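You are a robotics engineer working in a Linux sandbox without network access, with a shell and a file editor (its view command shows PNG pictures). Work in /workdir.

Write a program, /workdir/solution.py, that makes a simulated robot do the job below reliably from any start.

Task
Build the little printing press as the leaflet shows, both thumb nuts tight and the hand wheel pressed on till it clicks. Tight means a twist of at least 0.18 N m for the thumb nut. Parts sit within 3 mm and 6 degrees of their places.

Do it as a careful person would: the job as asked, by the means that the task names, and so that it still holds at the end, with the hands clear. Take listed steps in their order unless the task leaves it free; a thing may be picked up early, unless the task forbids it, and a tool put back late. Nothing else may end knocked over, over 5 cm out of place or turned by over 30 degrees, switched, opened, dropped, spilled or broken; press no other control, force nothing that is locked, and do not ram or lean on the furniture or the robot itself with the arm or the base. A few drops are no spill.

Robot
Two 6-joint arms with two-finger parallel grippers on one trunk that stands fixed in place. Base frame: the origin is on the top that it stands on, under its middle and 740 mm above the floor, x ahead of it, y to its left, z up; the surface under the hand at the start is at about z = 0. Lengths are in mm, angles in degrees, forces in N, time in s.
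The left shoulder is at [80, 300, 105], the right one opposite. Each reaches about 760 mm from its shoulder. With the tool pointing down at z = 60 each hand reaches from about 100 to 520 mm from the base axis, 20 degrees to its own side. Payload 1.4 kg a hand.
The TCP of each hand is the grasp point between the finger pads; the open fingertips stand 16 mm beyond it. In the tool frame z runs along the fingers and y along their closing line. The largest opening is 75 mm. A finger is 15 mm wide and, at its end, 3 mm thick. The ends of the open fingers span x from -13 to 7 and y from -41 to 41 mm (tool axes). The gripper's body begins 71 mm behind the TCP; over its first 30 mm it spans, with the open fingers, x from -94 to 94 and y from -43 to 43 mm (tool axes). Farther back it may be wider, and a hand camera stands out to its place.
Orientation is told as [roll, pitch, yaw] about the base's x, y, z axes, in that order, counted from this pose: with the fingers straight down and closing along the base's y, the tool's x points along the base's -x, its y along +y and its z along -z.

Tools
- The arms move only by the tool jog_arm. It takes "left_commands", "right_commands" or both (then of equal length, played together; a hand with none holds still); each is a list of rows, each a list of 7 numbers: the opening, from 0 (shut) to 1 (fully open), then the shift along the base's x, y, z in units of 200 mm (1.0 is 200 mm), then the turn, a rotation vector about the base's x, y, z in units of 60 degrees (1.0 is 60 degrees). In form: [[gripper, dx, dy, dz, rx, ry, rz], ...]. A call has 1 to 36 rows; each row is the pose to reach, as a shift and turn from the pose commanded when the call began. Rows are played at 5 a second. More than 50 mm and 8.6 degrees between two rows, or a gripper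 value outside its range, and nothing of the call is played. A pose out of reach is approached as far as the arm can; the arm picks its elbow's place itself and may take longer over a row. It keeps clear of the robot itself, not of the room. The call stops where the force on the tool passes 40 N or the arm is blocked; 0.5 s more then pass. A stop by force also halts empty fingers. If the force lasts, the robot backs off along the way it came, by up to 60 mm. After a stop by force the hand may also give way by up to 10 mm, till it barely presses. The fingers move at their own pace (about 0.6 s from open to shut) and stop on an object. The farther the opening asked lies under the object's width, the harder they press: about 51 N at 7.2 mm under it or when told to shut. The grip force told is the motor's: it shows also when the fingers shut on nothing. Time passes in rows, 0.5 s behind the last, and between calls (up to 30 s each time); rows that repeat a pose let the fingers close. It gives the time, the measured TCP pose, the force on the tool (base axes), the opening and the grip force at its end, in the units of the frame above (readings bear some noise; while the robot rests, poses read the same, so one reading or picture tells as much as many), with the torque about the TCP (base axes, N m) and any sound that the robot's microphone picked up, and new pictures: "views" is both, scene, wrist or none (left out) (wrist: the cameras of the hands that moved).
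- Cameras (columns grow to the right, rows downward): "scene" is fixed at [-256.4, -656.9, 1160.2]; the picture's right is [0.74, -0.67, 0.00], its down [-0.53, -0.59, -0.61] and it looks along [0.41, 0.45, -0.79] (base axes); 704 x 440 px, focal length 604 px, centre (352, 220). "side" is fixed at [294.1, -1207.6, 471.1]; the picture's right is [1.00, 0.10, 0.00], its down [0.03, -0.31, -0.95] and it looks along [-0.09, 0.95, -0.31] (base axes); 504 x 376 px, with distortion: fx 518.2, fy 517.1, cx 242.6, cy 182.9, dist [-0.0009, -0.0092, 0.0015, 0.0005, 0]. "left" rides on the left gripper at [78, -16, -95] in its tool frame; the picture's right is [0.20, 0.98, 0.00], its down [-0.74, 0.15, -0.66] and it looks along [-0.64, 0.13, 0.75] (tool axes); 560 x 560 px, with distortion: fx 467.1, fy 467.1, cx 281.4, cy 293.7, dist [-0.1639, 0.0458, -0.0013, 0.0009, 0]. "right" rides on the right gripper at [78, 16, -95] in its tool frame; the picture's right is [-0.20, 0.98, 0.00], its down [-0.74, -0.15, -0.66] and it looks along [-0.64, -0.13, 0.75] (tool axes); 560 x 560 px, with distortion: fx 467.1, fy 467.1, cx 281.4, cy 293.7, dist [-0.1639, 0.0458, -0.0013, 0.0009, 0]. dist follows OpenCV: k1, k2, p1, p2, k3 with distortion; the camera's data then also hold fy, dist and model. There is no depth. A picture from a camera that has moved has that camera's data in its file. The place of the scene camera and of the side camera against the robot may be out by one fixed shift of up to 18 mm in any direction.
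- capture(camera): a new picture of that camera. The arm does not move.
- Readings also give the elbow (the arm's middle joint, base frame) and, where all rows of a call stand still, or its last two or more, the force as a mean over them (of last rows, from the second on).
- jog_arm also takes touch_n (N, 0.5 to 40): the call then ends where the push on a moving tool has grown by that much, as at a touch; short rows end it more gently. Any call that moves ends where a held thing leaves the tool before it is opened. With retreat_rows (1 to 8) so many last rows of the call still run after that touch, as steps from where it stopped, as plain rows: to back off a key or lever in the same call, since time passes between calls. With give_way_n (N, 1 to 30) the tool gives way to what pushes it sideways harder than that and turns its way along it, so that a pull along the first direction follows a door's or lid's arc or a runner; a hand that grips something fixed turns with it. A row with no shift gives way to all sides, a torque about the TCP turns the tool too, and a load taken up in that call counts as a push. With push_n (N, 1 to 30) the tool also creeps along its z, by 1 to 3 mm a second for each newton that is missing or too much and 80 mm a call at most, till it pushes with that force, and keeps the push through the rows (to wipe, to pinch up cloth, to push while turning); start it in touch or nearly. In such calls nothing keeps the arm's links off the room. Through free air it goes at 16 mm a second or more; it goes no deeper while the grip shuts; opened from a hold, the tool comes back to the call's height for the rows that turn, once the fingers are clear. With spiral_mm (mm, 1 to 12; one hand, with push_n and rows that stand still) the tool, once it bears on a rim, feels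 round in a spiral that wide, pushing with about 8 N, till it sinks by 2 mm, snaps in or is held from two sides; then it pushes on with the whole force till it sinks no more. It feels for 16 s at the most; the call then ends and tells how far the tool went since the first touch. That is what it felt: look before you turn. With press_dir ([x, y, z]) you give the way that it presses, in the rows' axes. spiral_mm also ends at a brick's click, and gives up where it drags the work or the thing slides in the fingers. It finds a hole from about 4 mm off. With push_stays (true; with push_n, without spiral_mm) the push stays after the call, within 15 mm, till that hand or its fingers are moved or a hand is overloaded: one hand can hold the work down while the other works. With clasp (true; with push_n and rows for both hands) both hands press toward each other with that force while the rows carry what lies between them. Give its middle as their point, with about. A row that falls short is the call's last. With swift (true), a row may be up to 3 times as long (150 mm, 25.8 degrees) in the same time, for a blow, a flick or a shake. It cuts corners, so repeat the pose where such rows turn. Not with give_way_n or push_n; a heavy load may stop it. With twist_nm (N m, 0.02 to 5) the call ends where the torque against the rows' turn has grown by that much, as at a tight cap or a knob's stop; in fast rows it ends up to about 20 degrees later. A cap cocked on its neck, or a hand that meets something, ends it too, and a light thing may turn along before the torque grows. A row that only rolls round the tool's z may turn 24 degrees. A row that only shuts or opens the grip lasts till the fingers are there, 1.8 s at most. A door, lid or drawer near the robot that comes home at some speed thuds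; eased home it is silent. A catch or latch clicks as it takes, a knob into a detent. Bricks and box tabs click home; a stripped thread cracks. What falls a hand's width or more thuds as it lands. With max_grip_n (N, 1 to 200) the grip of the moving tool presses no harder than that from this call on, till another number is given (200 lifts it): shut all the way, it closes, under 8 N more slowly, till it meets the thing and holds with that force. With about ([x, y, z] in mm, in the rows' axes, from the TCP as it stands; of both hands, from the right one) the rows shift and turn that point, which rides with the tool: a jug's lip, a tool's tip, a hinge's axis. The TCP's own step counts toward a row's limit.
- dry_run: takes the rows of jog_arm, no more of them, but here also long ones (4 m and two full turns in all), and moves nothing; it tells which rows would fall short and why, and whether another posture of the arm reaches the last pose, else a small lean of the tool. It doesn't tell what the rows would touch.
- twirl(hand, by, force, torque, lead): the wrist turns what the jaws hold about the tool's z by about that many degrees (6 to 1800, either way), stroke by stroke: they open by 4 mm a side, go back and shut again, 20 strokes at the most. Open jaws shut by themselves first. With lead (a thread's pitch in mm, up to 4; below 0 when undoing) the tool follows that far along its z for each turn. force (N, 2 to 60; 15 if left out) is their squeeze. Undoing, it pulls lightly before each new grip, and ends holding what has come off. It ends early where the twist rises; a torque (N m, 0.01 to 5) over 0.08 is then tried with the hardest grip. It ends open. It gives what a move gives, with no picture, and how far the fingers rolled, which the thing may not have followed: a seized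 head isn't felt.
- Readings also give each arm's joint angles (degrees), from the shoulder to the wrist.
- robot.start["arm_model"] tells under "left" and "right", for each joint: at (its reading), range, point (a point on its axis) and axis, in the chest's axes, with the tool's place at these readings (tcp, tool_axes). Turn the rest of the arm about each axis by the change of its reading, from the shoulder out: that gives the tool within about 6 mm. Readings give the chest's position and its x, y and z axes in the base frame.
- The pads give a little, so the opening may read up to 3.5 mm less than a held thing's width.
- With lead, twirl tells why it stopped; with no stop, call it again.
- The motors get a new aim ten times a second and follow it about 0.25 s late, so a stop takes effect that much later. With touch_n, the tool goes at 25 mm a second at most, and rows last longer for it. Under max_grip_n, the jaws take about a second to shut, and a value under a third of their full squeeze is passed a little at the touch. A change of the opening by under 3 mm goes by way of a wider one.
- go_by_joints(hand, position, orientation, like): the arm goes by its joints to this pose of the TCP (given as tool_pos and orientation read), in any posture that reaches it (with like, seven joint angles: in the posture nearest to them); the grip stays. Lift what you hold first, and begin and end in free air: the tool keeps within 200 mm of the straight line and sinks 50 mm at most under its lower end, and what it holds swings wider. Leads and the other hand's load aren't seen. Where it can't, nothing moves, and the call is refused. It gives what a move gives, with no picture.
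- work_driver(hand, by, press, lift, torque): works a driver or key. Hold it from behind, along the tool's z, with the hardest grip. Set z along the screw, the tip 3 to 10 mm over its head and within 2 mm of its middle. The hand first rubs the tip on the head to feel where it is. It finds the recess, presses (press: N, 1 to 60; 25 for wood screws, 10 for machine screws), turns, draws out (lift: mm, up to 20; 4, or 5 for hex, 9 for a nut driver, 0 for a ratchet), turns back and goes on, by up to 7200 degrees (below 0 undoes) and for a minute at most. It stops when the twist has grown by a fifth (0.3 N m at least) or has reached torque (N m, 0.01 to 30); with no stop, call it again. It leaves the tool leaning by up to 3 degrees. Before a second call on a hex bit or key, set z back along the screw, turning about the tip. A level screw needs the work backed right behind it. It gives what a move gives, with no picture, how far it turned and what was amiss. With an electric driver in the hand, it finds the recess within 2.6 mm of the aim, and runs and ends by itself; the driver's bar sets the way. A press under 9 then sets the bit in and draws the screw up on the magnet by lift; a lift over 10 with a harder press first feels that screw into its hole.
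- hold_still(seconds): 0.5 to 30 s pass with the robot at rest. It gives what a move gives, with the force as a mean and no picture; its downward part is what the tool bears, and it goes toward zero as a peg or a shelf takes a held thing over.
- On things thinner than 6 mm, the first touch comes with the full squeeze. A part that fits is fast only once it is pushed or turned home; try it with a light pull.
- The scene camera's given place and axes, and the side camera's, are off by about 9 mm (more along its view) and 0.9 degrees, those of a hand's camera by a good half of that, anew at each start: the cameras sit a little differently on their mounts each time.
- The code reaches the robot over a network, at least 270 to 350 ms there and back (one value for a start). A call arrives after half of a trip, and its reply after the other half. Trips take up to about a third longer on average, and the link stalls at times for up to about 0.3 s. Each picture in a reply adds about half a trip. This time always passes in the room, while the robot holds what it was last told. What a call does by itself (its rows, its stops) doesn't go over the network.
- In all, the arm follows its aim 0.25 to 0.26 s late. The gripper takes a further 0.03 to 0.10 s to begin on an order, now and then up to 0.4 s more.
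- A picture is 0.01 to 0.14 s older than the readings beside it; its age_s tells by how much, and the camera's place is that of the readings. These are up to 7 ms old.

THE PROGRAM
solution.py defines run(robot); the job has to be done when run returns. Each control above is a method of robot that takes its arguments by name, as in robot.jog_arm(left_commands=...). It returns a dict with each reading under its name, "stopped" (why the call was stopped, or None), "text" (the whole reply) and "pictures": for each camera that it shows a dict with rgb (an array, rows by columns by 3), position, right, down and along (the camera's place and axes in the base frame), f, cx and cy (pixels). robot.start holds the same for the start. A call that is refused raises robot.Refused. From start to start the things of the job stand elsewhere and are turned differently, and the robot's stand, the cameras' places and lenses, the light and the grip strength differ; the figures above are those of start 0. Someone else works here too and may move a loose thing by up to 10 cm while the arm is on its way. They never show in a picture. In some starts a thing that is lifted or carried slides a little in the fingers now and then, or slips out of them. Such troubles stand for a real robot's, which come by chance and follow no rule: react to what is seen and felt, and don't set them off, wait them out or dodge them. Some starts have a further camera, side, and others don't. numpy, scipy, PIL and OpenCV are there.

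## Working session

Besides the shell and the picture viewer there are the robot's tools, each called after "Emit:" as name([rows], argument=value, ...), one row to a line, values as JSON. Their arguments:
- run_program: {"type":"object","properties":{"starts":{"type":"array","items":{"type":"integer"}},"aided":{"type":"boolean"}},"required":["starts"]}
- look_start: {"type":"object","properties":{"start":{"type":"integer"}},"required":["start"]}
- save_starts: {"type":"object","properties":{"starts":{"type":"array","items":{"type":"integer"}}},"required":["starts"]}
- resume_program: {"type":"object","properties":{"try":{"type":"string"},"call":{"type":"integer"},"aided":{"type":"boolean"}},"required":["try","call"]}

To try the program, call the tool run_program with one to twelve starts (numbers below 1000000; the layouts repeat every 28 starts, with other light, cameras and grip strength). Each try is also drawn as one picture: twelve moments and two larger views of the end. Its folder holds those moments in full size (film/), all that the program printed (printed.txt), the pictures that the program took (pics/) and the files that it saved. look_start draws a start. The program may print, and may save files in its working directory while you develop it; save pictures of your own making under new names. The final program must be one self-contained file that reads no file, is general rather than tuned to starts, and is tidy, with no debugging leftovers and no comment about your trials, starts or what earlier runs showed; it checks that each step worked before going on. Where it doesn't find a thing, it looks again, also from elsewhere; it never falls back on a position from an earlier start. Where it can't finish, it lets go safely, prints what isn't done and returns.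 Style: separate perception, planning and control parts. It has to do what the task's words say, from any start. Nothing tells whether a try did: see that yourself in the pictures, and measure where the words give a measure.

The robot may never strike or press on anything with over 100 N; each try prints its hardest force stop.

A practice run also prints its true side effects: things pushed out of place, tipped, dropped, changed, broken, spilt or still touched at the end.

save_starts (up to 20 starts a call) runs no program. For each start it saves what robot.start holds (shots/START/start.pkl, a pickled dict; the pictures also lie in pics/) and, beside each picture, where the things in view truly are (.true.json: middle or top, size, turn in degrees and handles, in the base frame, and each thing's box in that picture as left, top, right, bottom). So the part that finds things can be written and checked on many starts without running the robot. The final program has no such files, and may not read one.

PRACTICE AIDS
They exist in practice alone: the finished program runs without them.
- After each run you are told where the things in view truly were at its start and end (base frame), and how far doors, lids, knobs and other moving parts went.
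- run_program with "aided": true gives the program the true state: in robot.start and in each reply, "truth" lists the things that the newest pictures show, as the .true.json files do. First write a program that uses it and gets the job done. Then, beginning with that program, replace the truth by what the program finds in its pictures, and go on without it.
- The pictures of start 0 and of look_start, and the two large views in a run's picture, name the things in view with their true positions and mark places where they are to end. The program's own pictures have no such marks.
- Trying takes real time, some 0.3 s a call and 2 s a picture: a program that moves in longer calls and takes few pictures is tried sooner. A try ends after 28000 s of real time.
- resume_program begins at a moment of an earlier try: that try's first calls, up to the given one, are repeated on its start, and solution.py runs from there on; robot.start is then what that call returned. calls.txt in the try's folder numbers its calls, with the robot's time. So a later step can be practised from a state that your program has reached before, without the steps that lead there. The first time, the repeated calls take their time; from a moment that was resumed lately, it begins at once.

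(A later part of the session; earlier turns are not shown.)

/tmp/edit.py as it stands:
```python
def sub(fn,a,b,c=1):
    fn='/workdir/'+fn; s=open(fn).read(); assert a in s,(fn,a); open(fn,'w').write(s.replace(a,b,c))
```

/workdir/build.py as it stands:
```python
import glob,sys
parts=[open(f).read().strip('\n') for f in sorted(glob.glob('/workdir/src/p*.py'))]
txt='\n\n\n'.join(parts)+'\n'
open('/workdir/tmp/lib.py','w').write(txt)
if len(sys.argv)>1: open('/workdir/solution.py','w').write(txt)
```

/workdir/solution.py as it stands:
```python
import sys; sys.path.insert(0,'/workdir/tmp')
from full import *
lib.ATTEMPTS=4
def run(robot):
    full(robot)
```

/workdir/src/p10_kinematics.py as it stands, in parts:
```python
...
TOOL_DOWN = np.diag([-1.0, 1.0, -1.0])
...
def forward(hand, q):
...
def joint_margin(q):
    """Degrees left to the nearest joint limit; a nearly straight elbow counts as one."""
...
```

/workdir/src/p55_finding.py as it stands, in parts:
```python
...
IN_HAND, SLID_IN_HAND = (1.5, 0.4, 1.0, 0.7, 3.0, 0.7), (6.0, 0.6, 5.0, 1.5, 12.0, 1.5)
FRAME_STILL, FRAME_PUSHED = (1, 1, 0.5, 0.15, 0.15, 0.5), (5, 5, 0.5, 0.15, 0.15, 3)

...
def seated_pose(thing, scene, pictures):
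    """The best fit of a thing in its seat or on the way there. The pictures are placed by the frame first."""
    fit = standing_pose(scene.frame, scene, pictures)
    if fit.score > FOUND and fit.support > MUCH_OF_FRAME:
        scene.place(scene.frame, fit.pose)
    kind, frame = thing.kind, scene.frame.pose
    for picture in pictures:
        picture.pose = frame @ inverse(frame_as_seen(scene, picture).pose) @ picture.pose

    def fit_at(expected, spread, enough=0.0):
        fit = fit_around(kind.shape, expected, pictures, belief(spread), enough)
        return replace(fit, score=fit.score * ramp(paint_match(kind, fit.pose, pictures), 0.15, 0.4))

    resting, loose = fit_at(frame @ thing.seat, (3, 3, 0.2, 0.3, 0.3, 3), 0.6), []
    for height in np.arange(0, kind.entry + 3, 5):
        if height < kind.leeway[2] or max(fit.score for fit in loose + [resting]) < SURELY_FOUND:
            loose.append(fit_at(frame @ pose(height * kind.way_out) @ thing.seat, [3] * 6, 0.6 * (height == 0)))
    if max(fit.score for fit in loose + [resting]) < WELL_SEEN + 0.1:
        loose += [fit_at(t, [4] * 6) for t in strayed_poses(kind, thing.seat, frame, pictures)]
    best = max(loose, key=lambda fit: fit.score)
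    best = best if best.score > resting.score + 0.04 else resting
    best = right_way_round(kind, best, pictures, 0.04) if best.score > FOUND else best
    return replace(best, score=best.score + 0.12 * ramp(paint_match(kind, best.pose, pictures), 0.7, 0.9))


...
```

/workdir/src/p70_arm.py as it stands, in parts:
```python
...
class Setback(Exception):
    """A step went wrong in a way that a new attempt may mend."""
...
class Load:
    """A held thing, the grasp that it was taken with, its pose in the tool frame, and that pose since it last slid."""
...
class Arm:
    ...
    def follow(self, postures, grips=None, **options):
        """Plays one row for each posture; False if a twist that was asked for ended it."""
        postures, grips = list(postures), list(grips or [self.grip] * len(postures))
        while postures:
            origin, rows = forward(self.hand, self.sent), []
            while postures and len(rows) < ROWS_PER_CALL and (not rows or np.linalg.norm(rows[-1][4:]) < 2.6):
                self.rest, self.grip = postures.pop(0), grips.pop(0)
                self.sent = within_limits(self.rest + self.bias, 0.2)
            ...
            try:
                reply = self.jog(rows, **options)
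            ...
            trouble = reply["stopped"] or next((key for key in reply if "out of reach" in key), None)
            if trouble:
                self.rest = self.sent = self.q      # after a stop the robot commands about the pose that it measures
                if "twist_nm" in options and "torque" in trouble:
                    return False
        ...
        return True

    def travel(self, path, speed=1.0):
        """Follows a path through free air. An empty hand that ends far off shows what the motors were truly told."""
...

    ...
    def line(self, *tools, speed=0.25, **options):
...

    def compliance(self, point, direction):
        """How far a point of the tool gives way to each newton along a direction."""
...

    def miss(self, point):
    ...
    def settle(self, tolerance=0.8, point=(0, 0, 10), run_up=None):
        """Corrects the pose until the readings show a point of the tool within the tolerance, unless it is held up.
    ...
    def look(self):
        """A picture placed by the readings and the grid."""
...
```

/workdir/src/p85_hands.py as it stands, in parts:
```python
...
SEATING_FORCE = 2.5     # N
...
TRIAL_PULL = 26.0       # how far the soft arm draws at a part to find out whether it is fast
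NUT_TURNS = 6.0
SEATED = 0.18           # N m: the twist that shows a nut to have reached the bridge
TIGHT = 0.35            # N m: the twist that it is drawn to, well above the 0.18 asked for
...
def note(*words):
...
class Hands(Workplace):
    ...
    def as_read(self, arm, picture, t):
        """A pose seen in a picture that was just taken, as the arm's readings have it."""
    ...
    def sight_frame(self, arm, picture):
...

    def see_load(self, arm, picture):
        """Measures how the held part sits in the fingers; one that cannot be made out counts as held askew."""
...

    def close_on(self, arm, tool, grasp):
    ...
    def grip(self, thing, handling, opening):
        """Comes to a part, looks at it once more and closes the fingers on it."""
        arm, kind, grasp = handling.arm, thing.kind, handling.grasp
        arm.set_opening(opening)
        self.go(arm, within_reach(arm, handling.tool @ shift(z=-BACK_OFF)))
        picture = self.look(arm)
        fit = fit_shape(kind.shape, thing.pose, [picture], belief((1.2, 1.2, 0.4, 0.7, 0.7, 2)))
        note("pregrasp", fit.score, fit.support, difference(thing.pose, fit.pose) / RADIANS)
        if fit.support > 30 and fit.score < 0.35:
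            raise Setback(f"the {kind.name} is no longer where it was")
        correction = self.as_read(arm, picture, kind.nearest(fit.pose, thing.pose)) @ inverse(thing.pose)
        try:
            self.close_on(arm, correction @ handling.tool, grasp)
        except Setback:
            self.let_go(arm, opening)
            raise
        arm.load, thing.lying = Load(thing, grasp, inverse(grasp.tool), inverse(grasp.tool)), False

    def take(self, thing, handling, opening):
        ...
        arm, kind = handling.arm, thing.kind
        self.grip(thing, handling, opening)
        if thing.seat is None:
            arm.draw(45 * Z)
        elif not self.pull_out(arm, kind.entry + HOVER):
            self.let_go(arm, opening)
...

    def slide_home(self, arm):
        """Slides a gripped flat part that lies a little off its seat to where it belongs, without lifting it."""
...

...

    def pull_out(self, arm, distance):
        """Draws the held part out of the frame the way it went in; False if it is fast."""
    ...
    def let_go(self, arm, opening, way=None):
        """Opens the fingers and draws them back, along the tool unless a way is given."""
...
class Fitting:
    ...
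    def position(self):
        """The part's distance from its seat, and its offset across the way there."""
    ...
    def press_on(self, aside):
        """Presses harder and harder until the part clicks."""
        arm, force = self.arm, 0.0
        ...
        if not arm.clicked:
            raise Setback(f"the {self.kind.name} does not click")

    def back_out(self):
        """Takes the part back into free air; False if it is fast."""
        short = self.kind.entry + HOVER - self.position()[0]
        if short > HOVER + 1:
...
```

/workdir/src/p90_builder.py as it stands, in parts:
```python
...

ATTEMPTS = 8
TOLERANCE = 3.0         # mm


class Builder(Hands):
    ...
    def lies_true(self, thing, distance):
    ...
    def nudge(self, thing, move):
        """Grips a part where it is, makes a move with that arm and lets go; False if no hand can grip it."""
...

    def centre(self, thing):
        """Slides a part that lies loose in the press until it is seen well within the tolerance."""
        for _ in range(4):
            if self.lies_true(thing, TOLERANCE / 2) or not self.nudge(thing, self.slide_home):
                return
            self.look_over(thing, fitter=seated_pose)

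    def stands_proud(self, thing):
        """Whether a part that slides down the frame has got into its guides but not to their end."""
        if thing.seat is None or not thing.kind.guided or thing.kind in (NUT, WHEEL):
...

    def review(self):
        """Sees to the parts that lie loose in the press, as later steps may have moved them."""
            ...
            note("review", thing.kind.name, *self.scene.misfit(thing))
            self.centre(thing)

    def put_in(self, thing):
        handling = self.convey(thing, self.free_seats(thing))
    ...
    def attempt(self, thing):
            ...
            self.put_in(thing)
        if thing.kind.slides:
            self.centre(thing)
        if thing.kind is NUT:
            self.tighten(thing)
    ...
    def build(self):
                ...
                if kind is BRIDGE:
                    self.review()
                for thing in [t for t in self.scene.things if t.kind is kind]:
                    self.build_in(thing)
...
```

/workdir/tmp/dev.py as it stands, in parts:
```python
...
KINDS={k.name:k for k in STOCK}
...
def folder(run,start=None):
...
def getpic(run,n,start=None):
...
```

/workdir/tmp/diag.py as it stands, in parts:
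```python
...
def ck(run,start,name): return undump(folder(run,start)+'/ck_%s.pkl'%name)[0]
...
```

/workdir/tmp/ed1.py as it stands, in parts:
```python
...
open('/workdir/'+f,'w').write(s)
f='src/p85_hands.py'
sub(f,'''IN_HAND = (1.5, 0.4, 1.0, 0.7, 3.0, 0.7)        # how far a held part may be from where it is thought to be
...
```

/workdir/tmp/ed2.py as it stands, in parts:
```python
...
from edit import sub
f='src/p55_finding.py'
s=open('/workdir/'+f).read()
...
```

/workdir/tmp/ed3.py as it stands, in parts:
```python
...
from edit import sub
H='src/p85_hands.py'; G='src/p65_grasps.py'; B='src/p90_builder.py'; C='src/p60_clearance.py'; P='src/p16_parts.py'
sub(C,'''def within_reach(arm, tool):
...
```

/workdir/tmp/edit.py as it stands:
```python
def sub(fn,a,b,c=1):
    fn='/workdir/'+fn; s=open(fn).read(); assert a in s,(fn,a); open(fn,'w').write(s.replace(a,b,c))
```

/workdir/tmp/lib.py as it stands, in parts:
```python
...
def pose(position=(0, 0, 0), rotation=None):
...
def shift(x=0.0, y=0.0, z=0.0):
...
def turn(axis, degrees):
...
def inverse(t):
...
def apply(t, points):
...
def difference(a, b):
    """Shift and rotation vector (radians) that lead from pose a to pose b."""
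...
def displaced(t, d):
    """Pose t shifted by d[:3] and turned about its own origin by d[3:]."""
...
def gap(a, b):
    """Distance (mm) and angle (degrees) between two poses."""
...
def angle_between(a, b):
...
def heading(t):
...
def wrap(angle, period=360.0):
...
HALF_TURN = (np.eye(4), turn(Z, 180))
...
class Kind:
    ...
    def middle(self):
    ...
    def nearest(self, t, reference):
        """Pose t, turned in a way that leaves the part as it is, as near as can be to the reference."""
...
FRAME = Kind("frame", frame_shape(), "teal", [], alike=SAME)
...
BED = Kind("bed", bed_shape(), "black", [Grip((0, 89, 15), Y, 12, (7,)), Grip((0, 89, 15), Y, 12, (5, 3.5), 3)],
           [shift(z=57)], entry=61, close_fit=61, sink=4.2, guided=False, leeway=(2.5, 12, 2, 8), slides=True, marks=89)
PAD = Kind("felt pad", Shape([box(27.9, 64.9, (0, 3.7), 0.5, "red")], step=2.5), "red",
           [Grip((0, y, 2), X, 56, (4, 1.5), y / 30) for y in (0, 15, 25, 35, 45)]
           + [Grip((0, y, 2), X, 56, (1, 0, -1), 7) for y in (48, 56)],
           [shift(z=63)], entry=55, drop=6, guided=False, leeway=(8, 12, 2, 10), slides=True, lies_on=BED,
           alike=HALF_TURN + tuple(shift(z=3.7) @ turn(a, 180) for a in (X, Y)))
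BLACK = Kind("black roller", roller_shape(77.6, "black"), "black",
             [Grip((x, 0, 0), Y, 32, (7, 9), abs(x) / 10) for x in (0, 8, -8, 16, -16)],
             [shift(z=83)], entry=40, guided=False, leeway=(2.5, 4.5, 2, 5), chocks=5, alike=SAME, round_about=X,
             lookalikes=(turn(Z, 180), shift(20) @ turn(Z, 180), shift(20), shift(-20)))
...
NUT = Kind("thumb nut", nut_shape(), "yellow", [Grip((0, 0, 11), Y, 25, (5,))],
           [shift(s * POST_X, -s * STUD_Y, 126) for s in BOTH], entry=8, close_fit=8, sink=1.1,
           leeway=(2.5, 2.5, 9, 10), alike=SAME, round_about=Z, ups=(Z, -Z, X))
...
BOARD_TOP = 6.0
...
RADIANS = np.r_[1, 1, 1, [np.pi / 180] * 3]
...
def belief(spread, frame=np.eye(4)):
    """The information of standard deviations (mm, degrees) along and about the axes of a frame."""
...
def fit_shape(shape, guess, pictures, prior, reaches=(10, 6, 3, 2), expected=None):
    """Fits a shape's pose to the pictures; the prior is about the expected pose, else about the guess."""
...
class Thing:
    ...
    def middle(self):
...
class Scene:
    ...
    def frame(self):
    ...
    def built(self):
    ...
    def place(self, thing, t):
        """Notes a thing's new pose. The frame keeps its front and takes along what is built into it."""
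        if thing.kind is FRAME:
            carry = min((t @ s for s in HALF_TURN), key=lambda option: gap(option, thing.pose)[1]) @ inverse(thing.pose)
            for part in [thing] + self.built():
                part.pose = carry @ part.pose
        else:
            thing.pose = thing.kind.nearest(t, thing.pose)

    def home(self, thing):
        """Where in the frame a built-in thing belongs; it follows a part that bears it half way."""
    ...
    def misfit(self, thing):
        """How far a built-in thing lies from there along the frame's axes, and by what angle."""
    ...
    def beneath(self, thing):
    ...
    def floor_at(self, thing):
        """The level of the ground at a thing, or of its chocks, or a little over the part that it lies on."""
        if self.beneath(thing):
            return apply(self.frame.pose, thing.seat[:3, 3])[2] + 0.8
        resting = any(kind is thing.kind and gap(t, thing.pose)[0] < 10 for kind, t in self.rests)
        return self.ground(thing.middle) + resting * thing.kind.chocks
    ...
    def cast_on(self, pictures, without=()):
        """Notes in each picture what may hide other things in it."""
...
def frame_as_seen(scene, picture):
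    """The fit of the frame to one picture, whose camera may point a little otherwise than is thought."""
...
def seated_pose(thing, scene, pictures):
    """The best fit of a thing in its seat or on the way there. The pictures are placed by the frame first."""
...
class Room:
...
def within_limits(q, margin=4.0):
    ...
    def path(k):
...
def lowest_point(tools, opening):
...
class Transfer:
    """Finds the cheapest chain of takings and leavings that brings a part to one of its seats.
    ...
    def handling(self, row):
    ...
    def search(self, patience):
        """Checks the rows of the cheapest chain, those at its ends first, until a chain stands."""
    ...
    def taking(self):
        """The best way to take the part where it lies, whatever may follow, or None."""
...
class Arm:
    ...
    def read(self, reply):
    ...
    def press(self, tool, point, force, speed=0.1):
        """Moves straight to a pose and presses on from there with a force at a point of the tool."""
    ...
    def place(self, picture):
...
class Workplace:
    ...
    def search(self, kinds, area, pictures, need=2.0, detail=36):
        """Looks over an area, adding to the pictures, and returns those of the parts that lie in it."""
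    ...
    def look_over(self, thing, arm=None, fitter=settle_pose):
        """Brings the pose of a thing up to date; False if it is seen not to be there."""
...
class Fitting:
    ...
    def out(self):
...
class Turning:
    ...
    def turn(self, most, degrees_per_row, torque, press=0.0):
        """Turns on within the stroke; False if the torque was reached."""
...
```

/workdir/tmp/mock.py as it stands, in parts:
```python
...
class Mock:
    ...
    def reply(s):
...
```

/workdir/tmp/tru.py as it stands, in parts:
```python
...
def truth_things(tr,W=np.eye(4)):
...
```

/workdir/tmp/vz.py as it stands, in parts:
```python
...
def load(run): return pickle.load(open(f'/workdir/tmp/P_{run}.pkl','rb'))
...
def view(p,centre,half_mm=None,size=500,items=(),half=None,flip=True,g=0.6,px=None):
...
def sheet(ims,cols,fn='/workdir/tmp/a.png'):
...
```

```bash
cd /workdir; export OMP_NUM_THREADS=1; cp tmp/lib.py tmp/lib_032.py; cat > tmp/ed12.py <<'E'
import sys; sys.path.insert(0,'/workdir/tmp')
from edit import sub
sub('src/p50_scene.py','''        """Notes a thing's new pose. The frame keeps its front and takes along what is built into it."""
        if thing.kind is FRAME:
            carry = min((t @ s for s in HALF_TURN), key=lambda option: gap(option, thing.pose)[1]) @ inverse(thing.pose)
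            for part in [thing] + self.built():
                part.pose = carry @ part.pose
        else:
            thing.pose = thing.kind.nearest(t, thing.pose)
''','''        """Notes a thing's new pose. The frame stands level, keeps its front and takes along what is built into it."""
        if thing.kind is FRAME:
            yaw = heading(thing.pose) + wrap(heading(t) - heading(thing.pose), 180)
            t = shift(*apply(t, FRAME.middle)[:2], BOARD_TOP) @ turn(Z, yaw) @ shift(*-FRAME.middle[:2])
            for part in self.built():
                part.pose = t @ inverse(thing.pose) @ part.pose
            thing.pose = t
        else:
            thing.pose = thing.kind.nearest(t, thing.pose)
''')
sub('src/p50_scene.py','''        """The level of the ground at a thing, or of its chocks, or a little over the part that it lies on."""
        if self.beneath(thing):
            return apply(self.frame.pose, thing.seat[:3, 3])[2] + 0.8
''','''        """The level of the ground at a thing, or of its chocks, or a little over the bed if it lies in the press."""
        if thing.kind.slides and thing.seat is not None:
            return BOARD_TOP + PAD.seats[0][2, 3] + (0.8 if thing.kind is PAD else 2.5)
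''')
E
python3 tmp/ed12.py; python3 build.py; cat > tmp/e8.py <<'E'
"""bed/pad examines against truth"""
import sys,re,glob; sys.path.insert(0,'/workdir/tmp')
from diag import *
from multiprocessing import Pool
from builtins import print
def one(a):
    run,st=a; f=folder(run,st); L=open(f+'/dev.txt').read().split('\n'); out=[]; name='stock'; nudged=False
    log=pickle.load(open(f+'/log.pkl','rb'))
    for i,l in enumerate(L):
        if ' CK ' in l: name=l.split()[-3]; nudged=False
        if 'nudge' in l: nudged=name=='hand0'
        m=re.search(r'\[(\d+) .*p(\d+) examine (bed|felt pad) (\d+) (\S+)',l)
        if not m or nudged or not re.search('sits|review',L[i+1]): continue
        kind=KINDS[m[3]]; nm={'steel0':'bed0','bed0':'felt0'}.get(name,name)
        b=ck(run,st,nm); th=[t for t in b.scene.things if t.kind is kind][0]
        vs=[]
        for n,_,k,rep in log:
            if int(m[1])-8<=n<=int(m[1])+1 and 'truth' in rep:
                T=truth_things(rep['truth']); raws=[t for t in rep['truth'] if t['name'] in NAMES]; F=[t for t in T if t.kind is FRAME]
                if F: vs+=[apply(inverse(F[0].pose),raw['centre'])-apply(kind.seats[0],kind.middle) for t,raw in zip(T,raws) if t.kind is kind]
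        if not vs: continue
        ps=[getpic(run,n,st) for n in range(int(m[2])-int(m[4])+1,int(m[2])+1)]
        b.scene.place(b.scene.frame,b.scene.frame.pose); b.scene.cast_on(ps,[th])
        fit=seated_pose(th,b.scene,ps); loc=kind.nearest(inverse(b.scene.frame.pose)@fit.pose,th.seat)
        d=apply(loc,kind.middle)-apply(th.seat,kind.middle)
        out.append((st,name,kind.name[:3],len(ps),round(fit.score,2),fit.support,d,vs[-1],gap(loc,th.seat)[1]))
    return out
if __name__=='__main__':
    run=int(sys.argv[1])
    with Pool(2) as P: rs=sum(P.map(one,[(run,int(f.split('start')[-1])) for f in sorted(glob.glob('/workdir/runs/%03d_*'%run))]),[])
    for r in rs:
        if np.abs(r[6]-r[7])[:2].max()>1.1 or abs(r[6][2])>1: print(*r[:6],r[6].round(1),r[7].round(1),round(r[8],1))
    for k in ('bed','fel'):
        for stage in (('steel0','bed0'),('white1',),('hand0',)):
            e=np.array([r[6]-r[7] for r in rs if r[2]==k and r[1] in stage])
            if len(e): print(k,stage,len(e),'rms',np.sqrt((e**2).mean(0)).round(2),'max',np.abs(e).max(0).round(1))
E
cd tmp; time python3 e8.py 32
```

```text
169 hand0 fel 3 0.58 196 [ 3.1 -1.5 -1. ] [1.  1.  0.2] 5.7
172 bed0 fel 2 0.73 270 [ 1.9 -2.8  0.3] [ 1.3 -7.2  0.2] 0.1
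176 hand0 fel 2 0.85 260 [-1.7  0.  -0.3] [-1.7  1.1  0.2] 0.2
177 hand0 bed 2 0.62 479 [ 0.2 -0.6 -1.9] [-0.3 -0.9  0.2] 0.7
186 hand0 bed 2 0.65 459 [ 0.4 -0.4 -1.6] [0.  0.  0.1] 0.4
189 hand0 fel 2 0.88 181 [-3.3  0.4 -1.3] [-2.8  0.1  0.2] 1.3
bed ('steel0', 'bed0') 12 rms [0.43 0.46 0.22] max [0.8 0.9 0.3]
bed ('white1',) 12 rms [0.52 0.51 0.19] max [1.  0.9 0.3]
bed ('hand0',) 12 rms [0.41 0.48 0.82] max [0.8 0.8 2. ]
fel ('steel0', 'bed0') 12 rms [0.42 1.34 0.26] max [0.8 4.3 0.4]
fel ('white1',) 12 rms [0.52 0.48 0.21] max [1.  1.  0.3]
fel ('hand0',) 12 rms [0.75 0.85 0.7 ] max [2.2 2.5 1.5]
real	0m54.806s
user	1m44.007s
sys	0m0.468s
```

```bash
cd /workdir; export OMP_NUM_THREADS=1; cat > tmp/ed12.py <<'E'
import sys; sys.path.insert(0,'/workdir/tmp')
from edit import sub
sub('src/p55_finding.py','''    resting, loose = fit_at(frame @ thing.seat, (3, 3, 0.2, 0.3, 0.3, 3), 0.6), []
''','''    seat = frame @ thing.seat
    resting, loose = fit_at(seat, RESTING, 0.6), []
''')
sub('src/p55_finding.py','''    best = max(loose, key=lambda fit: fit.score)
    best = best if best.score > resting.score + 0.04 else resting
''','''    best = max(loose, key=lambda fit: fit.score)
    if kind.slides and best.pose[2, 3] < seat[2, 3] + 1:
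        best = fit_at(displaced(seat, difference(seat, best.pose) * (1, 1, 0, 0, 0, 1)), RESTING)
    best = best if best.score > resting.score + 0.04 else resting
''')
sub('src/p55_finding.py','''FRAME_STILL, FRAME_PUSHED =''','''RESTING = (3, 3, 0.2, 0.3, 0.3, 3)
FRAME_STILL, FRAME_PUSHED =''')
E
python3 tmp/ed12.py; python3 build.py; sed -n 1,20p src/p55_finding.py; cd tmp; time python3 e8.py 32
```

```text
# =============================================================================
# PERCEPTION: finding the board, the leaflet and the parts
# =============================================================================

BOARD_SIZE = np.array([540.0, 920.0])
LEAFLET_WIDTH = 420.0
LEAFLET = Shape([prism(1, [(-3, 0), (210, 0), (140, 270), (125, 270)], (-215, 215))], step=5000)
NAME_PLATE = np.array([(x, -66.0, z) for x in range(-24, 25, 4) for z in (4, 8)])
ORIENTATIONS = 8
FOUND, WELL_SEEN, SURELY_FOUND = 0.4, 0.42, 0.6     # scores of fits
ENOUGH_OF_FRAME, MUCH_OF_FRAME = 60, 150            # outline points
# How far (mm, degrees) a held part, or the frame, may be from where it is thought to be.
IN_HAND, SLID_IN_HAND = (1.5, 0.4, 1.0, 0.7, 3.0, 0.7), (6.0, 0.6, 5.0, 1.5, 12.0, 1.5)
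RESTING = (3, 3, 0.2, 0.3, 0.3, 3)
FRAME_STILL, FRAME_PUSHED = (1, 1, 0.5, 0.15, 0.15, 0.5), (5, 5, 0.5, 0.15, 0.15, 3)


def agreed(pictures, image_of, points, share):
    """What the pictures show at some points: the value that this share of the free views stays under, or NaN."""
    layers = np.full((len(pictures),) + points.shape[:-1], np.nan, np.float32)
169 hand0 fel 3 0.44 305 [ 4.3 -1.5 -0.1] [1.  1.  0.2] 0.4
176 hand0 fel 2 0.85 260 [-1.7  0.  -0.3] [-1.7  1.1  0.2] 0.2
bed ('steel0', 'bed0') 12 rms [0.43 0.46 0.22] max [0.8 0.9 0.3]
bed ('white1',) 12 rms [0.52 0.51 0.19] max [1.  0.9 0.3]
bed ('hand0',) 12 rms [0.41 0.49 0.44] max [0.8 0.8 0.9]
fel ('steel0', 'bed0') 12 rms [0.42 0.48 0.26] max [0.8 0.7 0.4]
fel ('white1',) 12 rms [0.52 0.48 0.21] max [1.  1.  0.3]
fel ('hand0',) 12 rms [1.05 0.85 0.47] max [3.3 2.5 0.9]
real	0m51.269s
user	1m38.566s
sys	0m0.375s
```

```bash
cd /workdir/tmp; export OMP_NUM_THREADS=1; cat > g5.py <<'E'
from diag import *
from vz import *
from builtins import print
b=ck(32,169,'hand0'); th=[t for t in b.scene.things if t.kind is PAD][0]
ps=[getpic(32,n,169) for n in (173,174,175)]
b.scene.place(b.scene.frame,b.scene.frame.pose); b.scene.cast_on(ps,[th])
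for p in ps: f=frame_as_seen(b.scene,p); print(f.score,f.support,(difference(b.scene.frame.pose,f.pose)/RADIANS).round(1))
fit=seated_pose(th,b.scene,ps)
sheet([view(p,th.middle,110,520,[(PAD.shape,fit.pose),(FRAME.shape,b.scene.frame.pose)]) for p in ps],3)
E
python3 g5.py
```

```text
0.44814401990613767 131 [-2.5 -2.  -0.4  0.1  0.2 -0.3]
0.6726514869799429 219 [-1.6 -0.6 -0.  -0.2  0.2  0.6]
0.435673305724141 100 [-4.3 -1.  -0.4  0.2  0.1  1.5]
```

View /workdir/tmp/a.png

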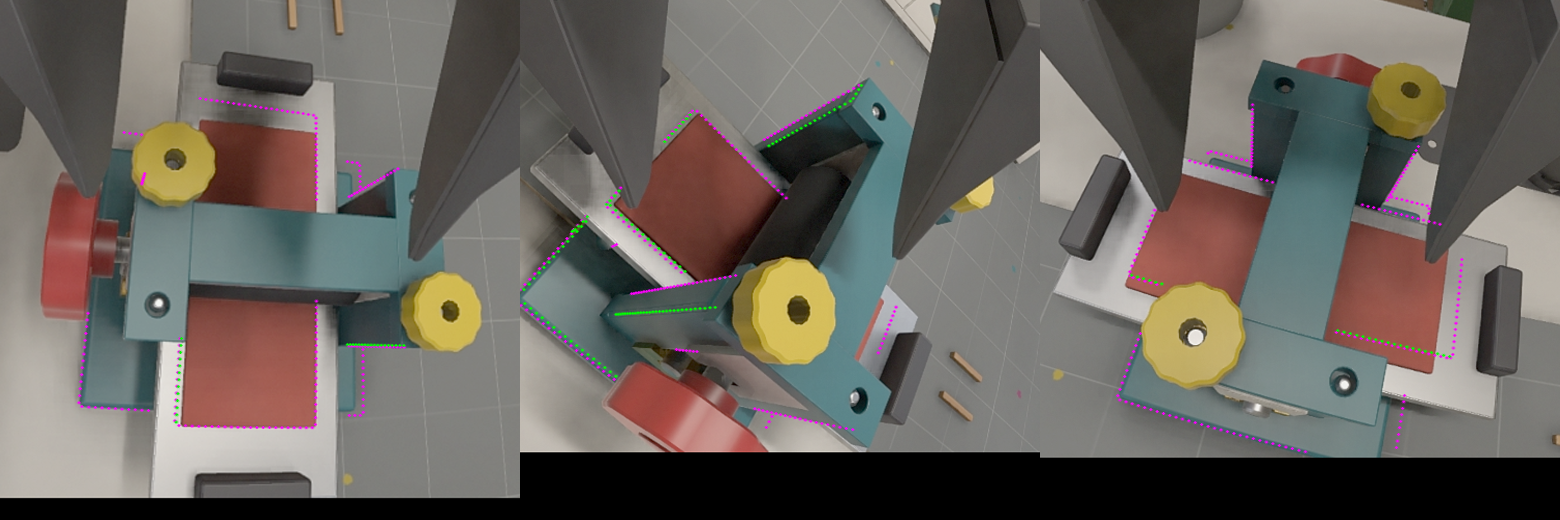

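```bash
cd /workdir; export OMP_NUM_THREADS=1; cat > tmp/ed12.py <<'E'
import sys; sys.path.insert(0,'/workdir/tmp')
from edit import sub
# arm
sub('src/p70_arm.py','''    def compliance(self, point, direction):''','''    def creep(self, direction, distance):
        """Draws harder by small steps until the readings show that the tool has come this far against friction."""
        start = self.tool
        for _ in range(12):
            short = distance - (self.tool - start)[:3, 3] @ direction
            if short < 0.3:
                break
            self.line(pose(np.clip(short, 1.0, 2.0) * direction) @ self.aim, speed=0.1)

    def compliance(self, point, direction):''')
sub('src/p70_arm.py','''            if trouble:
                self.rest = self.sent = self.q      # after''','''            if trouble:
                self.unjam(reply)
                self.rest = self.sent = self.q      # after''')
sub('src/p70_arm.py','''    def travel(self, path, speed=1.0):''','''    def unjam(self, reply):
        """Brings back a joint that a knock has pushed past its end, from where no row can be played."""
        if joint_margin(self.q) < -1:
            tool = shift(z=8) @ forward(self.hand, within_limits(self.q, 2.0))
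            angles = Rotation.from_matrix(tool[:3, :3] @ TOOL_DOWN).as_euler("xyz", degrees=True)
            with suppress(self.robot.Refused):
                self.read(self.robot.go_by_joints(hand=self.hand, position=tool[:3, 3].tolist(), orientation=angles.tolist(),
                                                  like=reply[self.hand + "_joint angles"]))

    def travel(self, path, speed=1.0):''')
# hands
sub('src/p85_hands.py','''        picture = self.look(arm)
        fit = fit_shape(kind.shape, thing.pose, [picture], belief((1.2, 1.2, 0.4, 0.7, 0.7, 2)))
        note("pregrasp", fit.score, fit.support, difference(thing.pose, fit.pose) / RADIANS)
        if fit.support > 30 and fit.score < 0.35:
            raise Setback(f"the {kind.name} is no longer where it was")
        correction = self.as_read(arm, picture, kind.nearest(fit.pose, thing.pose)) @ inverse(thing.pose)
        try:
            self.close_on(arm, correction @ handling.tool, grasp)
        except Setback:
            self.let_go(arm, opening)
            raise
        arm.load, thing.lying = Load(thing, grasp, inverse(grasp.tool), inverse(grasp.tool)), False
''','''        correction = self.sight_thing(arm, self.look(arm), thing) @ inverse(thing.pose)
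        try:
            self.close_on(arm, correction @ handling.tool, grasp)
        except Setback:
            self.let_go(arm, opening)
            raise
        off = apply(inverse(arm.tool) @ correction @ handling.tool, (0, 0, 0))
        held = shift(off[0], 0, off[2]) @ inverse(grasp.tool) if thing.seat is not None else inverse(grasp.tool)
        arm.load, thing.lying = Load(thing, grasp, held, held), False
        return correction
''')
sub('src/p85_hands.py','''        """Comes to a part, looks at it once more and closes the fingers on it."""
        arm, kind, grasp = handling.arm, thing.kind, handling.grasp
''','''        """Comes to a part, looks once more and closes the fingers on it; returns the move from the scene to the readings."""
        arm, grasp = handling.arm, handling.grasp
''')
sub('src/p85_hands.py','''    def see_load(self, arm, picture):''','''    def sight_thing(self, arm, picture, thing):
        """A lying thing's pose as the readings have it. Little shows of one in the press, so the frame tells it."""
        if thing.seat is not None:
            return self.sight_frame(arm, picture) @ inverse(self.scene.frame.pose) @ thing.pose
        fit = fit_shape(thing.kind.shape, thing.pose, [picture], belief((1.2, 1.2, 0.4, 0.7, 0.7, 2)))
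        note("pregrasp", fit.score, fit.support, difference(thing.pose, fit.pose) / RADIANS)
        if fit.support > 30 and fit.score < 0.35:
            raise Setback(f"the {thing.kind.name} is no longer where it was")
        return self.as_read(arm, picture, thing.kind.nearest(fit.pose, thing.pose))

    def see_load(self, arm, picture):''')
s=open('/workdir/src/p85_hands.py').read()
a=s.index('    def slide_home(self, arm):'); b=s.index('    def pull_out(')
s=s[:a]+'''    def slide_home(self, arm, frame):
        """Slides a gripped flat part that lies a little off its seat to where it belongs, without lifting it."""
        load, slack = arm.load, arm.bias
        kind, now = load.thing.kind, arm.tool @ load.pose
        goal = kind.nearest(frame @ self.scene.home(load.thing), now)
        (start, end), angle = (apply(t, kind.middle)[:2] for t in (now, goal)), heading(goal @ inverse(now))
        note("slide", end - start, angle)
        arm.line(shift(*end) @ turn(Z, angle) @ shift(*-start) @ arm.tool, speed=0.1)
        for _ in range(3):
            if np.linalg.norm(arm.miss(apply(load.pose, kind.middle))[:2]) > 0.7:
                arm.settle(0.5, apply(load.pose, kind.middle))
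        note("slid", arm.miss(apply(load.pose, kind.middle)))
        arm.bias = slack

    def push_home(self, arm, frame):
        """Presses down a gripped part that has stopped short of its seat."""
        middle = apply(arm.load.pose, arm.load.thing.kind.middle)
        above = apply(arm.tool, middle) - apply(frame @ arm.load.thing.seat, arm.load.thing.kind.middle)
        arm.press(shift(z=-above[2]) @ arm.tool, middle, -2 * SEATING_FORCE * Z)

'''+s[b:]
open('/workdir/src/p85_hands.py','w').write(s)
sub('src/p85_hands.py','''        """Presses harder and harder until the part clicks."""''','''        """Presses harder and harder until the wheel clicks, then draws its roller back to the middle of its play."""''')
sub('src/p85_hands.py','''            raise Setback(f"the {self.kind.name} does not click")
''','''            raise Setback(f"the {self.kind.name} does not click")
        note("before creep", *self.position())
        arm.creep(self.out, ROLLER_PLAY)
        note("crept", *self.position(), (arm.aim - arm.tool)[:3, 3] @ self.out)
''')
sub('src/p85_hands.py','''NUT_TURNS = 6.0
''','''ROLLER_PLAY = 2.3       # how far the hand goes from the end of the upper roller's play to its middle
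''')
# builder
sub('src/p90_builder.py','''            self.grip(thing, handling, opening)
            try:
                move(handling.arm)
''','''            correction = self.grip(thing, handling, opening)
            try:
                move(handling.arm, correction @ self.scene.frame.pose)
''')
sub('src/p90_builder.py','''    def centre(self, thing):
        """Slides a part that lies loose in the press until it is seen well within the tolerance."""
        for _ in range(4):
            if self.lies_true(thing, TOLERANCE / 2) or not self.nudge(thing, self.slide_home):
                return
            self.look_over(thing, fitter=seated_pose)
''','''    def centre(self, thing, distance):
        """Slides a part that lies loose in the press until it is seen within a distance of its place."""
        for _ in range(4):
            if self.lies_true(thing, distance) or not self.nudge(thing, self.slide_home):
                return
            if not self.look_over(thing, fitter=seated_pose):
                return
            note("centred", thing.kind.name, *self.scene.misfit(thing))
''')
sub('src/p90_builder.py','''    def review(self):''','''    def review(self, distance):''')
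sub('src/p90_builder.py','''            self.look_over(thing, fitter=seated_pose)
            note("review", thing.kind.name, *self.scene.misfit(thing))
            self.centre(thing)
''','''            if self.look_over(thing, fitter=seated_pose):
                note("review", thing.kind.name, *self.scene.misfit(thing))
                self.centre(thing, distance)
''')
sub('src/p90_builder.py','''            self.centre(thing)
        if thing.kind is NUT''','''            self.centre(thing, 0.5 * TOLERANCE)
        if thing.kind is NUT''')
sub('src/p90_builder.py','''                    self.review()
''','''                    self.review(0.6 * TOLERANCE)
''')
sub('src/p90_builder.py','''            self.review()
''','''            self.review(0.75 * TOLERANCE)
''')
E
python3 tmp/ed12.py; python3 build.py; grep -n "NUT_TURNS" src/*.py; grep -n "def joint_margin" -A4 src/p10_kinematics.py; cat tmp/mock1.py | head -60
```

```text
54:def joint_margin(q):
55-    """Degrees left to the nearest joint limit; a nearly straight elbow counts as one."""
56-    margin = np.degrees(np.minimum(q - JOINT_LIMITS[0], JOINT_LIMITS[1] - q))
57-    margin[..., 2] = np.minimum(margin[..., 2], (np.degrees(q[..., 2]) - 22) / 2)
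58-    return np.nan_to_num(margin.min(-1), nan=-99.0)
"""Offline smoke test of the whole build with faked fits. usage: mock1.py layout"""
from mock import *
import full
class Mock0(Mock):
    def __init__(s,n):
        s.n=n; s.st=pickle.load(open(f'/workdir/shots/{n%28}/start.pkl','rb')); s.truth=pickle.load(open('/workdir/tmp/T.pkl','rb'))[n%28]; s.start=dict(s.st,truth=s.truth)
        s.p={h:forward(h,np.radians([20*SIDES[h],-35,105,70,0,0])) for h in SIDES}; s.o={h:75 for h in SIDES}
m=Mock0(int(sys.argv[1])); d=f'/tmp/mock_start{m.n}'; os.makedirs(d,exist_ok=True); os.chdir(d); open('dev.txt','w')
Calibration.sight=lambda *a:None
lib.fit_shape=lambda shape,guess,pictures,prior,*a,**k: Fit(guess,.8,100)
lib.settle_pose=lambda th,*a: Fit(th.pose,.8,100); lib.paint_match=lambda *a:1.0
def ts(b):
    arms,b.scene=fake(m.n%28)
    for a,f in zip(b.arms,arms): a.calibration=f.calibration; a.q=a.rest=a.sent=a.parking
Workplace.take_stock=ts
so=Arm.set_opening
def set_opening(s,o):
    so(s,o)
    if o==0: s.opening=m.o[s.hand]=sys._getframe(1).f_locals['grasp'].width if 'grasp' in sys._getframe(1).f_locals else s.load.grasp.width if s.load else 25
Arm.set_opening=set_opening
jog=m.jog_arm; cnt=[0]
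def jog2(**k):
    o=dict(m.o); jog(**k)
    for h in SIDES:
        if m.o[h]==0: m.o[h]=o[h]
    r=m.reply()
    if 'twist_nm' in k:
        cnt[0]+=1
        if cnt[0]%6>2: r['stopped']='torque'
    if sys._getframe(4).f_code.co_name=='press_on': r['heard']='snap'
    return r
m.jog_arm=jog2
Fitting.enter=lambda s:(s.tap(np.zeros(3),s.kind.close_fit),np.zeros(3))[1]
dev.flush=lambda:keep.clear(); full.flush=dev.flush
full.full(m); os.system("grep -E '!!|CRASH|PRINT|Error|File|NOWAY|^  z' dev.txt | cut -c1-300")
```

```bash
cd /workdir; export OMP_NUM_THREADS=1; cat > tmp/ed12.py <<'E'
import sys; sys.path.insert(0,'/workdir/tmp')
from edit import sub
sub('src/p70_arm.py','''                self.unjam(reply)
                self.rest = self.sent = self.q      # after''','''                if "out of reach" in trouble and joint_margin(self.q) < 0:
                    self.unjam(reply[self.hand + "_joint angles"])
                self.rest = self.sent = self.q      # after''')
s=open('/workdir/src/p70_arm.py').read()
a=s.index('    def unjam('); b=s.index('    def travel(')
s=s[:a]+'''    def unjam(self, joint_angles):
        """Brings back a joint that a knock has pushed past its end, from where no row can be played."""
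        tool = shift(z=8) @ forward(self.hand, within_limits(self.q, 2.0))
        angles = Rotation.from_matrix(tool[:3, :3] @ TOOL_DOWN).as_euler("xyz", degrees=True)
        with suppress(self.robot.Refused):
            self.read(self.robot.go_by_joints(hand=self.hand, position=tool[:3, 3].tolist(),
                                              orientation=angles.tolist(), like=list(joint_angles)))

'''+s[b:]
open('/workdir/src/p70_arm.py','w').write(s)
sub('src/p85_hands.py','''        off = apply(inverse(arm.tool) @ correction @ handling.tool, (0, 0, 0))
        held = shift(off[0], 0, off[2]) @ inverse(grasp.tool) if thing.seat is not None else inverse(grasp.tool)
''','''        short = apply(inverse(arm.tool) @ correction, handling.tool[:3, 3])
        held = pose(short * (1, 0, 1)) @ inverse(grasp.tool)
''')
s=open('/workdir/src/p90_builder.py').read()
a=s.index('    def centre('); b=s.index('    def stands_proud(')
s=s[:a]+s[b:]
a=s.index('    def review('); b=s.index('    def put_in(')
s=s[:a]+'''    def review(self, distance):
        """Slides the parts that lie loose in the press to within a distance of their places; returns those still amiss."""
        things = sorted((t for t in self.scene.built() if t.kind.slides), key=lambda t: t.seat[2, 3])
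        for nudges_left in range(MOST_NUDGES, -1, -1):
            seen = [t for t in things if self.look_over(t, fitter=seated_pose)]
            note("review", *[x for t in seen for x in (t.kind.name, *self.scene.misfit(t))])
            astray = (t for t in seen if not self.lies_true(t, distance))
            if not (nudges_left and any(self.nudge(t, self.slide_home) for t in astray)):
                break
        return [t.kind for t in things if t not in seen or not self.lies_true(t, TOLERANCE)]

'''+s[b:]
open('/workdir/src/p90_builder.py','w').write(s)
sub('src/p90_builder.py','''        if thing.kind.slides:
            self.centre(thing, 0.5 * TOLERANCE)
''','''        if thing.kind.slides and not self.lies_true(thing, 0.5 * TOLERANCE) and thing.kind in self.review(0.5 * TOLERANCE):
            raise Setback(f"the {thing.kind.name} does not lie true")
''')
sub('src/p90_builder.py','''            self.review(0.75 * TOLERANCE)
            undone = [t.kind for t in self.scene.built() if t.kind.slides and not self.lies_true(t, TOLERANCE)]
''','''            undone = self.review(0.75 * TOLERANCE)
''')
sub('src/p90_builder.py','''ATTEMPTS = 8
''','''ATTEMPTS = 8
MOST_NUDGES = 4
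''')
E
python3 tmp/ed12.py; python3 build.py; cd tmp; cat > g6.py <<'E'
from diag import *
for st in (181,182,183,186,188,189,173,169,172,174,176,177):
    out=[]
    for name,kinds in (('bed0',[BED]),('felt0',[BED,PAD]),('white1',[BED,PAD]),('hand0',[BED,PAD])):
        b=ck(32,st,name); b.scene.place(b.scene.frame,b.scene.frame.pose)
        for k in kinds:
            th=[t for t in b.scene.things if t.kind is k][0]; h=Transfer(b.arms,b.scene,th,[]).taking()
            out.append('%s:%s'%(k.name[:3],'NONE' if h is None else '%s%.0f/%.1f'%(h.arm.hand[0],angle_between(h.tool[:3,2],-Z),lowest_point(h.tool,30)-69)))
    print(st,*out)
E
time python3 g6.py
```

```text
181 bed:l7/3.7 bed:l7/3.7 fel:l0/0.6 bed:l7/3.7 fel:l0/0.6 bed:l7/3.5 fel:l7/0.2
182 bed:l0/3.7 bed:l0/3.7 fel:l7/0.4 bed:l0/3.7 fel:l7/0.4 bed:l7/3.6 fel:l7/0.3
183 bed:l0/3.7 bed:l0/3.7 fel:l7/0.2 bed:l0/3.7 fel:l7/0.2 bed:l0/3.4 fel:l8/0.8
186 bed:l7/3.4 bed:l7/3.4 fel:l8/1.5 bed:l7/3.4 fel:l8/1.5 bed:r15/3.5 fel:r23/0.4
188 bed:r7/3.5 bed:r7/3.5 fel:l0/0.5 bed:r7/3.5 fel:l0/0.5 bed:r7/3.5 fel:l0/0.9
189 bed:l7/3.6 bed:l7/3.6 fel:l7/0.2 bed:l7/3.6 fel:l7/0.2 bed:l7/3.5 fel:l0/0.6
173 bed:l0/3.9 bed:l0/3.9 fel:l8/0.7 bed:l0/3.9 fel:l8/0.7 bed:l0/3.5 fel:l8/0.6
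169 bed:r7/3.5 bed:r7/3.5 fel:l7/0.3 bed:r7/3.5 fel:l7/0.3 bed:r7/3.4 fel:l7/0.2
172 bed:l0/3.9 bed:l0/3.9 fel:l8/0.7 bed:l0/3.9 fel:l8/0.7 bed:l0/3.8 fel:l8/0.4
174 bed:l7/3.7 bed:l7/3.7 fel:l8/0.3 bed:l7/3.7 fel:l8/0.3 bed:l7/3.6 fel:l8/0.3
176 bed:l0/3.8 bed:l0/3.8 fel:l7/0.2 bed:l0/3.8 fel:l7/0.2 bed:l0/3.8 fel:l7/0.2
177 bed:l8/3.4 bed:l8/3.4 fel:l0/0.6 bed:l8/3.4 fel:l0/0.6 bed:l7/3.4 fel:l0/0.7
real	1m6.691s
user	1m6.371s
sys	0m0.216s
```

```bash
cd /workdir/runs; for s in 183 186 188 172 176 189; do echo "== $s"; sed '/DONE hand0/q' 032_start$s/dev.txt | grep -B4 -A2 '!!' | cut -c1-175; done 2>/dev/null | head -120; grep -h "stops so far" -r 032_start183/printed.txt | head -2
```

```text
== 183
== 186
[68 59/438s] BEGIN brass0
[72 61/452s]  p31 examine brass bearing 2 0.76 564 [ 0.1  0.  -0.2 -0.1  0.  -0.2]
[72 62/455s]  p31 plan ['l tcp[494.  71.  25.] lean14 w19 q[-28.  49.  56.  75.  15.  83.] g[-0.  3. 19.]', 'l tcp[372.  96.  49.] lean15 w19 q[-33.  17. 102.  50.  -7. -33.] 
[76 62/466s]  p32 pregrasp 0.13 347 [-0.3 -1.6  0.2 -0.   0.1  2.5]
[76 62/466s]   !! the brass bearing is no longer where it was
[76 62/466s] PRINT Setback with the brass bearing: the brass bearing is no longer where it was.
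[81 63/475s]  p34 examine frame 2 0.73 1659 [-0.1 -0.1  0.3 -0.1  0.   0.2]
--
[673 202/1927s]  p143 turn 2155.61 0.35 False [ 0.3 -0.1  2.3]
[675 202/1932s]  p143 turn 2156.53 0.35 False [-0.5  0.   2.2]
[683 205/1948s]  p145 examine thumb nut 2 0.58 222 [   1.2   -0.2    1.1   -2.     0.7 -163.8]
[683 205/1948s]  p145 sits [-0.4 -0.4  6.6] 3.95
[683 205/1948s]   !! the thumb nut is not down on the bridge
[683 205/1948s] PRINT Setback with the thumb nut: the thumb nut is not down on the bridge.
[687 207/1956s]  p147 examine frame 2 0.78 280 [-0.1 -0.7 -0.4 -0.  -0.1  0. ]
== 188
[287 119/933s] BEGIN black0
[292 122/948s]  p83 examine black roller 2 0.75 431 [-0.3  0.1  0.2 -0.5  0.8  0. ]
[292 123/950s]  p83 plan ['l tcp[247. -89.  31.] lean8 w32 q[-66.  45.  62.  70.   5.  27.] g[-10.   0.   9.]', 'l tcp[201.  81.  98.] lean7 w32 q[-54.   2. 107.  71.  -6. -61
[296 123/960s]  p84 pregrasp 0.7 228 [-0.1 -0.2  0.   0.4 -0.1  0. ]
[303 123/964s]   !! the fingers have met something on their way
[306 123/967s] PRINT Setback with the black roller: the fingers have met something on their way.
[311 124/976s]  p86 examine frame 2 0.71 1004 [-0.1 -0.1  0.1  0.1 -0.1  0.1]
[316 127/994s]  p88 examine black roller 2 0.72 439 [ 0.   0.  -0.3  0.6 -4.1  0.1]
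[316 128/995s]  p88 plan ['l tcp[247. -97.  30.] lean7 w32 q[-66.  48.  57.  72.   4.  26.] g[-2.  0.  9.]', 'l tcp[208.  85.  97.] lean17 w32 q[-47.  -9. 120.  56.   2. -56.]
[320 129/1002s]  p89 pregrasp 0.69 230 [ 0.  -0.2  0.4 -0.2 -0.1 -0. ]
[328 129/1008s]  p89 closed 36.4 32 [-1.6  0.1 -1.4  0.3  0.6  0.4]
[328 129/1008s]   !! the fingers did not close on the part
[331 129/1013s] PRINT Setback with the black roller: the fingers did not close on the part.
[336 130/1023s]  p91 examine frame 2 0.72 1006 [ 0.1  0.1  0.1  0.  -0.   0. ]
== 172
[78 71/496s]  p34 examine brass bearing 2 0.58 591 [-0.1 -0.   0.2  1.1 -0.8 -0.9]
[78 72/498s]  p34 plan ['l tcp[164. 155.  22.] lean7 w19 q[-63. -10. 136.  47.  -1.  13.] g[-0.  2. 22.]', 'l tcp[401. 201.  51.] lean8 w19 q[-21.  22.  94.  57.  -1.   8.] g[
[81 72/507s]  p35 pregrasp 0.81 292 [ 0.2 -0.4 -0.1 -1.   0.2  0.7]
[89 72/515s]  p35 closed 18.4 19 [-0.1  0.9 -1.5  0.1  0.2 -0.2]
[90 72/517s]   !! the left arm stopped: stopped in row 9 (left hand): the held thing left the tool; the commanded pose is now the measured one
[90 72/517s] PRINT Setback with the brass bearing: the left arm stopped: stopped in row 9 (left hand): the held thing left the tool; the commanded pose is now the measured one
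[96 73/529s]  p37 examine frame 2 0.65 1826 [ 0.4 -0.3  0.2 -0.1  0.  -0.1]
--
[484 172/1325s]  p116 examine black roller 2 0.59 403 [ 0.1  0.1 -0.3  0.5 -0.4  0.2]
[484 174/1332s]  p116 plan ['l tcp[297. -46.  30.] lean15 w32 q[-59.  35.  79.  54.   7.  33.] g[-4.  0.  8.]', 'l tcp[422. 238.  97.] lean15 w32 q[-14.  20.  87.  71. -17. -7
[488 175/1341s]  p117 pregrasp 0.68 216 [-0.2 -0.3  0.2 -0.4 -0.  -0. ]
[496 175/1347s]  p117 closed 36.7 32 [-1.3 -0.2 -2.5  0.1  0.5 -0.1]
[496 175/1347s]   !! the fingers did not close on the part
[499 175/1353s] PRINT Setback with the black roller: the fingers did not close on the part.
[504 176/1364s]  p119 examine frame 2 0.66 1074 [ 0.1 -0.2 -0.2 -0.1 -0.  -0.1]
== 176
[437 150/1218s]  p103 examine black roller 2 0.7 434 [-0.2 -0.   0.1  0.2  3.8  0.1]
[437 152/1220s]  p103 plan ['l tcp[297. -46.  30.] lean15 w32 q[-57.  31.  85.  51.  12.  32.] g[-4.  0.  8.]', 'l tcp[396. 182.  97.] lean15 w32 q[-21.  11.  98.  57.   9.  3
[440 152/1226s]  p104 pregrasp 0.71 224 [-0.1 -0.2  0.  -0.3  0.  -0.1]
[448 152/1233s]  p104 closed 36.7 32 [-1.   1.1 -3.2  0.3  0.5  0.4]
[448 152/1233s]   !! the fingers did not close on the part
[451 152/1237s] PRINT Setback with the black roller: the fingers did not close on the part.
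[456 153/1247s]  p106 examine frame 2 0.72 1045 [ 0.  -0.1 -0.2  0.   0.   0.1]
== 189
```

```bash
cd /workdir/tmp; export OMP_NUM_THREADS=1; python3 - <<'E'
from diag import *
from vz import *
from builtins import print
import re
for st in (181,182,183,186,188,189,173,172,174,177):
    for n,name,k,rep in pickle.load(open(folder(32,st)+'/log.pkl','rb')):
        if rep.get('stopped') and 'torque' not in rep['stopped']: print(st,n,len(k.get('left_commands',k.get('right_commands'))),rep['stopped'][:90])
L=open(folder(32,189)+'/dev.txt').read().split('\n'); last=0
for l in L:
    m=re.match(r'\[\d+ (\d+)/',l)
    if m:
        if int(m[1])-last>25: print(int(m[1])-last,l[:200])
        last=int(m[1])
ims=[]
for st,n in ((172,117),(176,104),(188,89)):
    b=ck(32,st,'felt0'); th=[t for t in b.scene.things if t.kind is BLACK][0]; p=getpic(32,n,st)
    ims.append(view(p,th.middle,70,500,[]))
sheet(ims,3)
E
```

```text
183 345 3 stopped in row 1 (left hand): the force on the tool passed its limit at 40 N (the readings
173 80 9 stopped in row 9 (left hand): the held thing left the tool; the commanded pose is now the 
172 90 9 stopped in row 9 (left hand): the held thing left the tool; the commanded pose is now the 
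28 [438 557/1875s]  p145 spot [  28. -428.   16.] 0 [('black roller', np.float64(0.2))]
```

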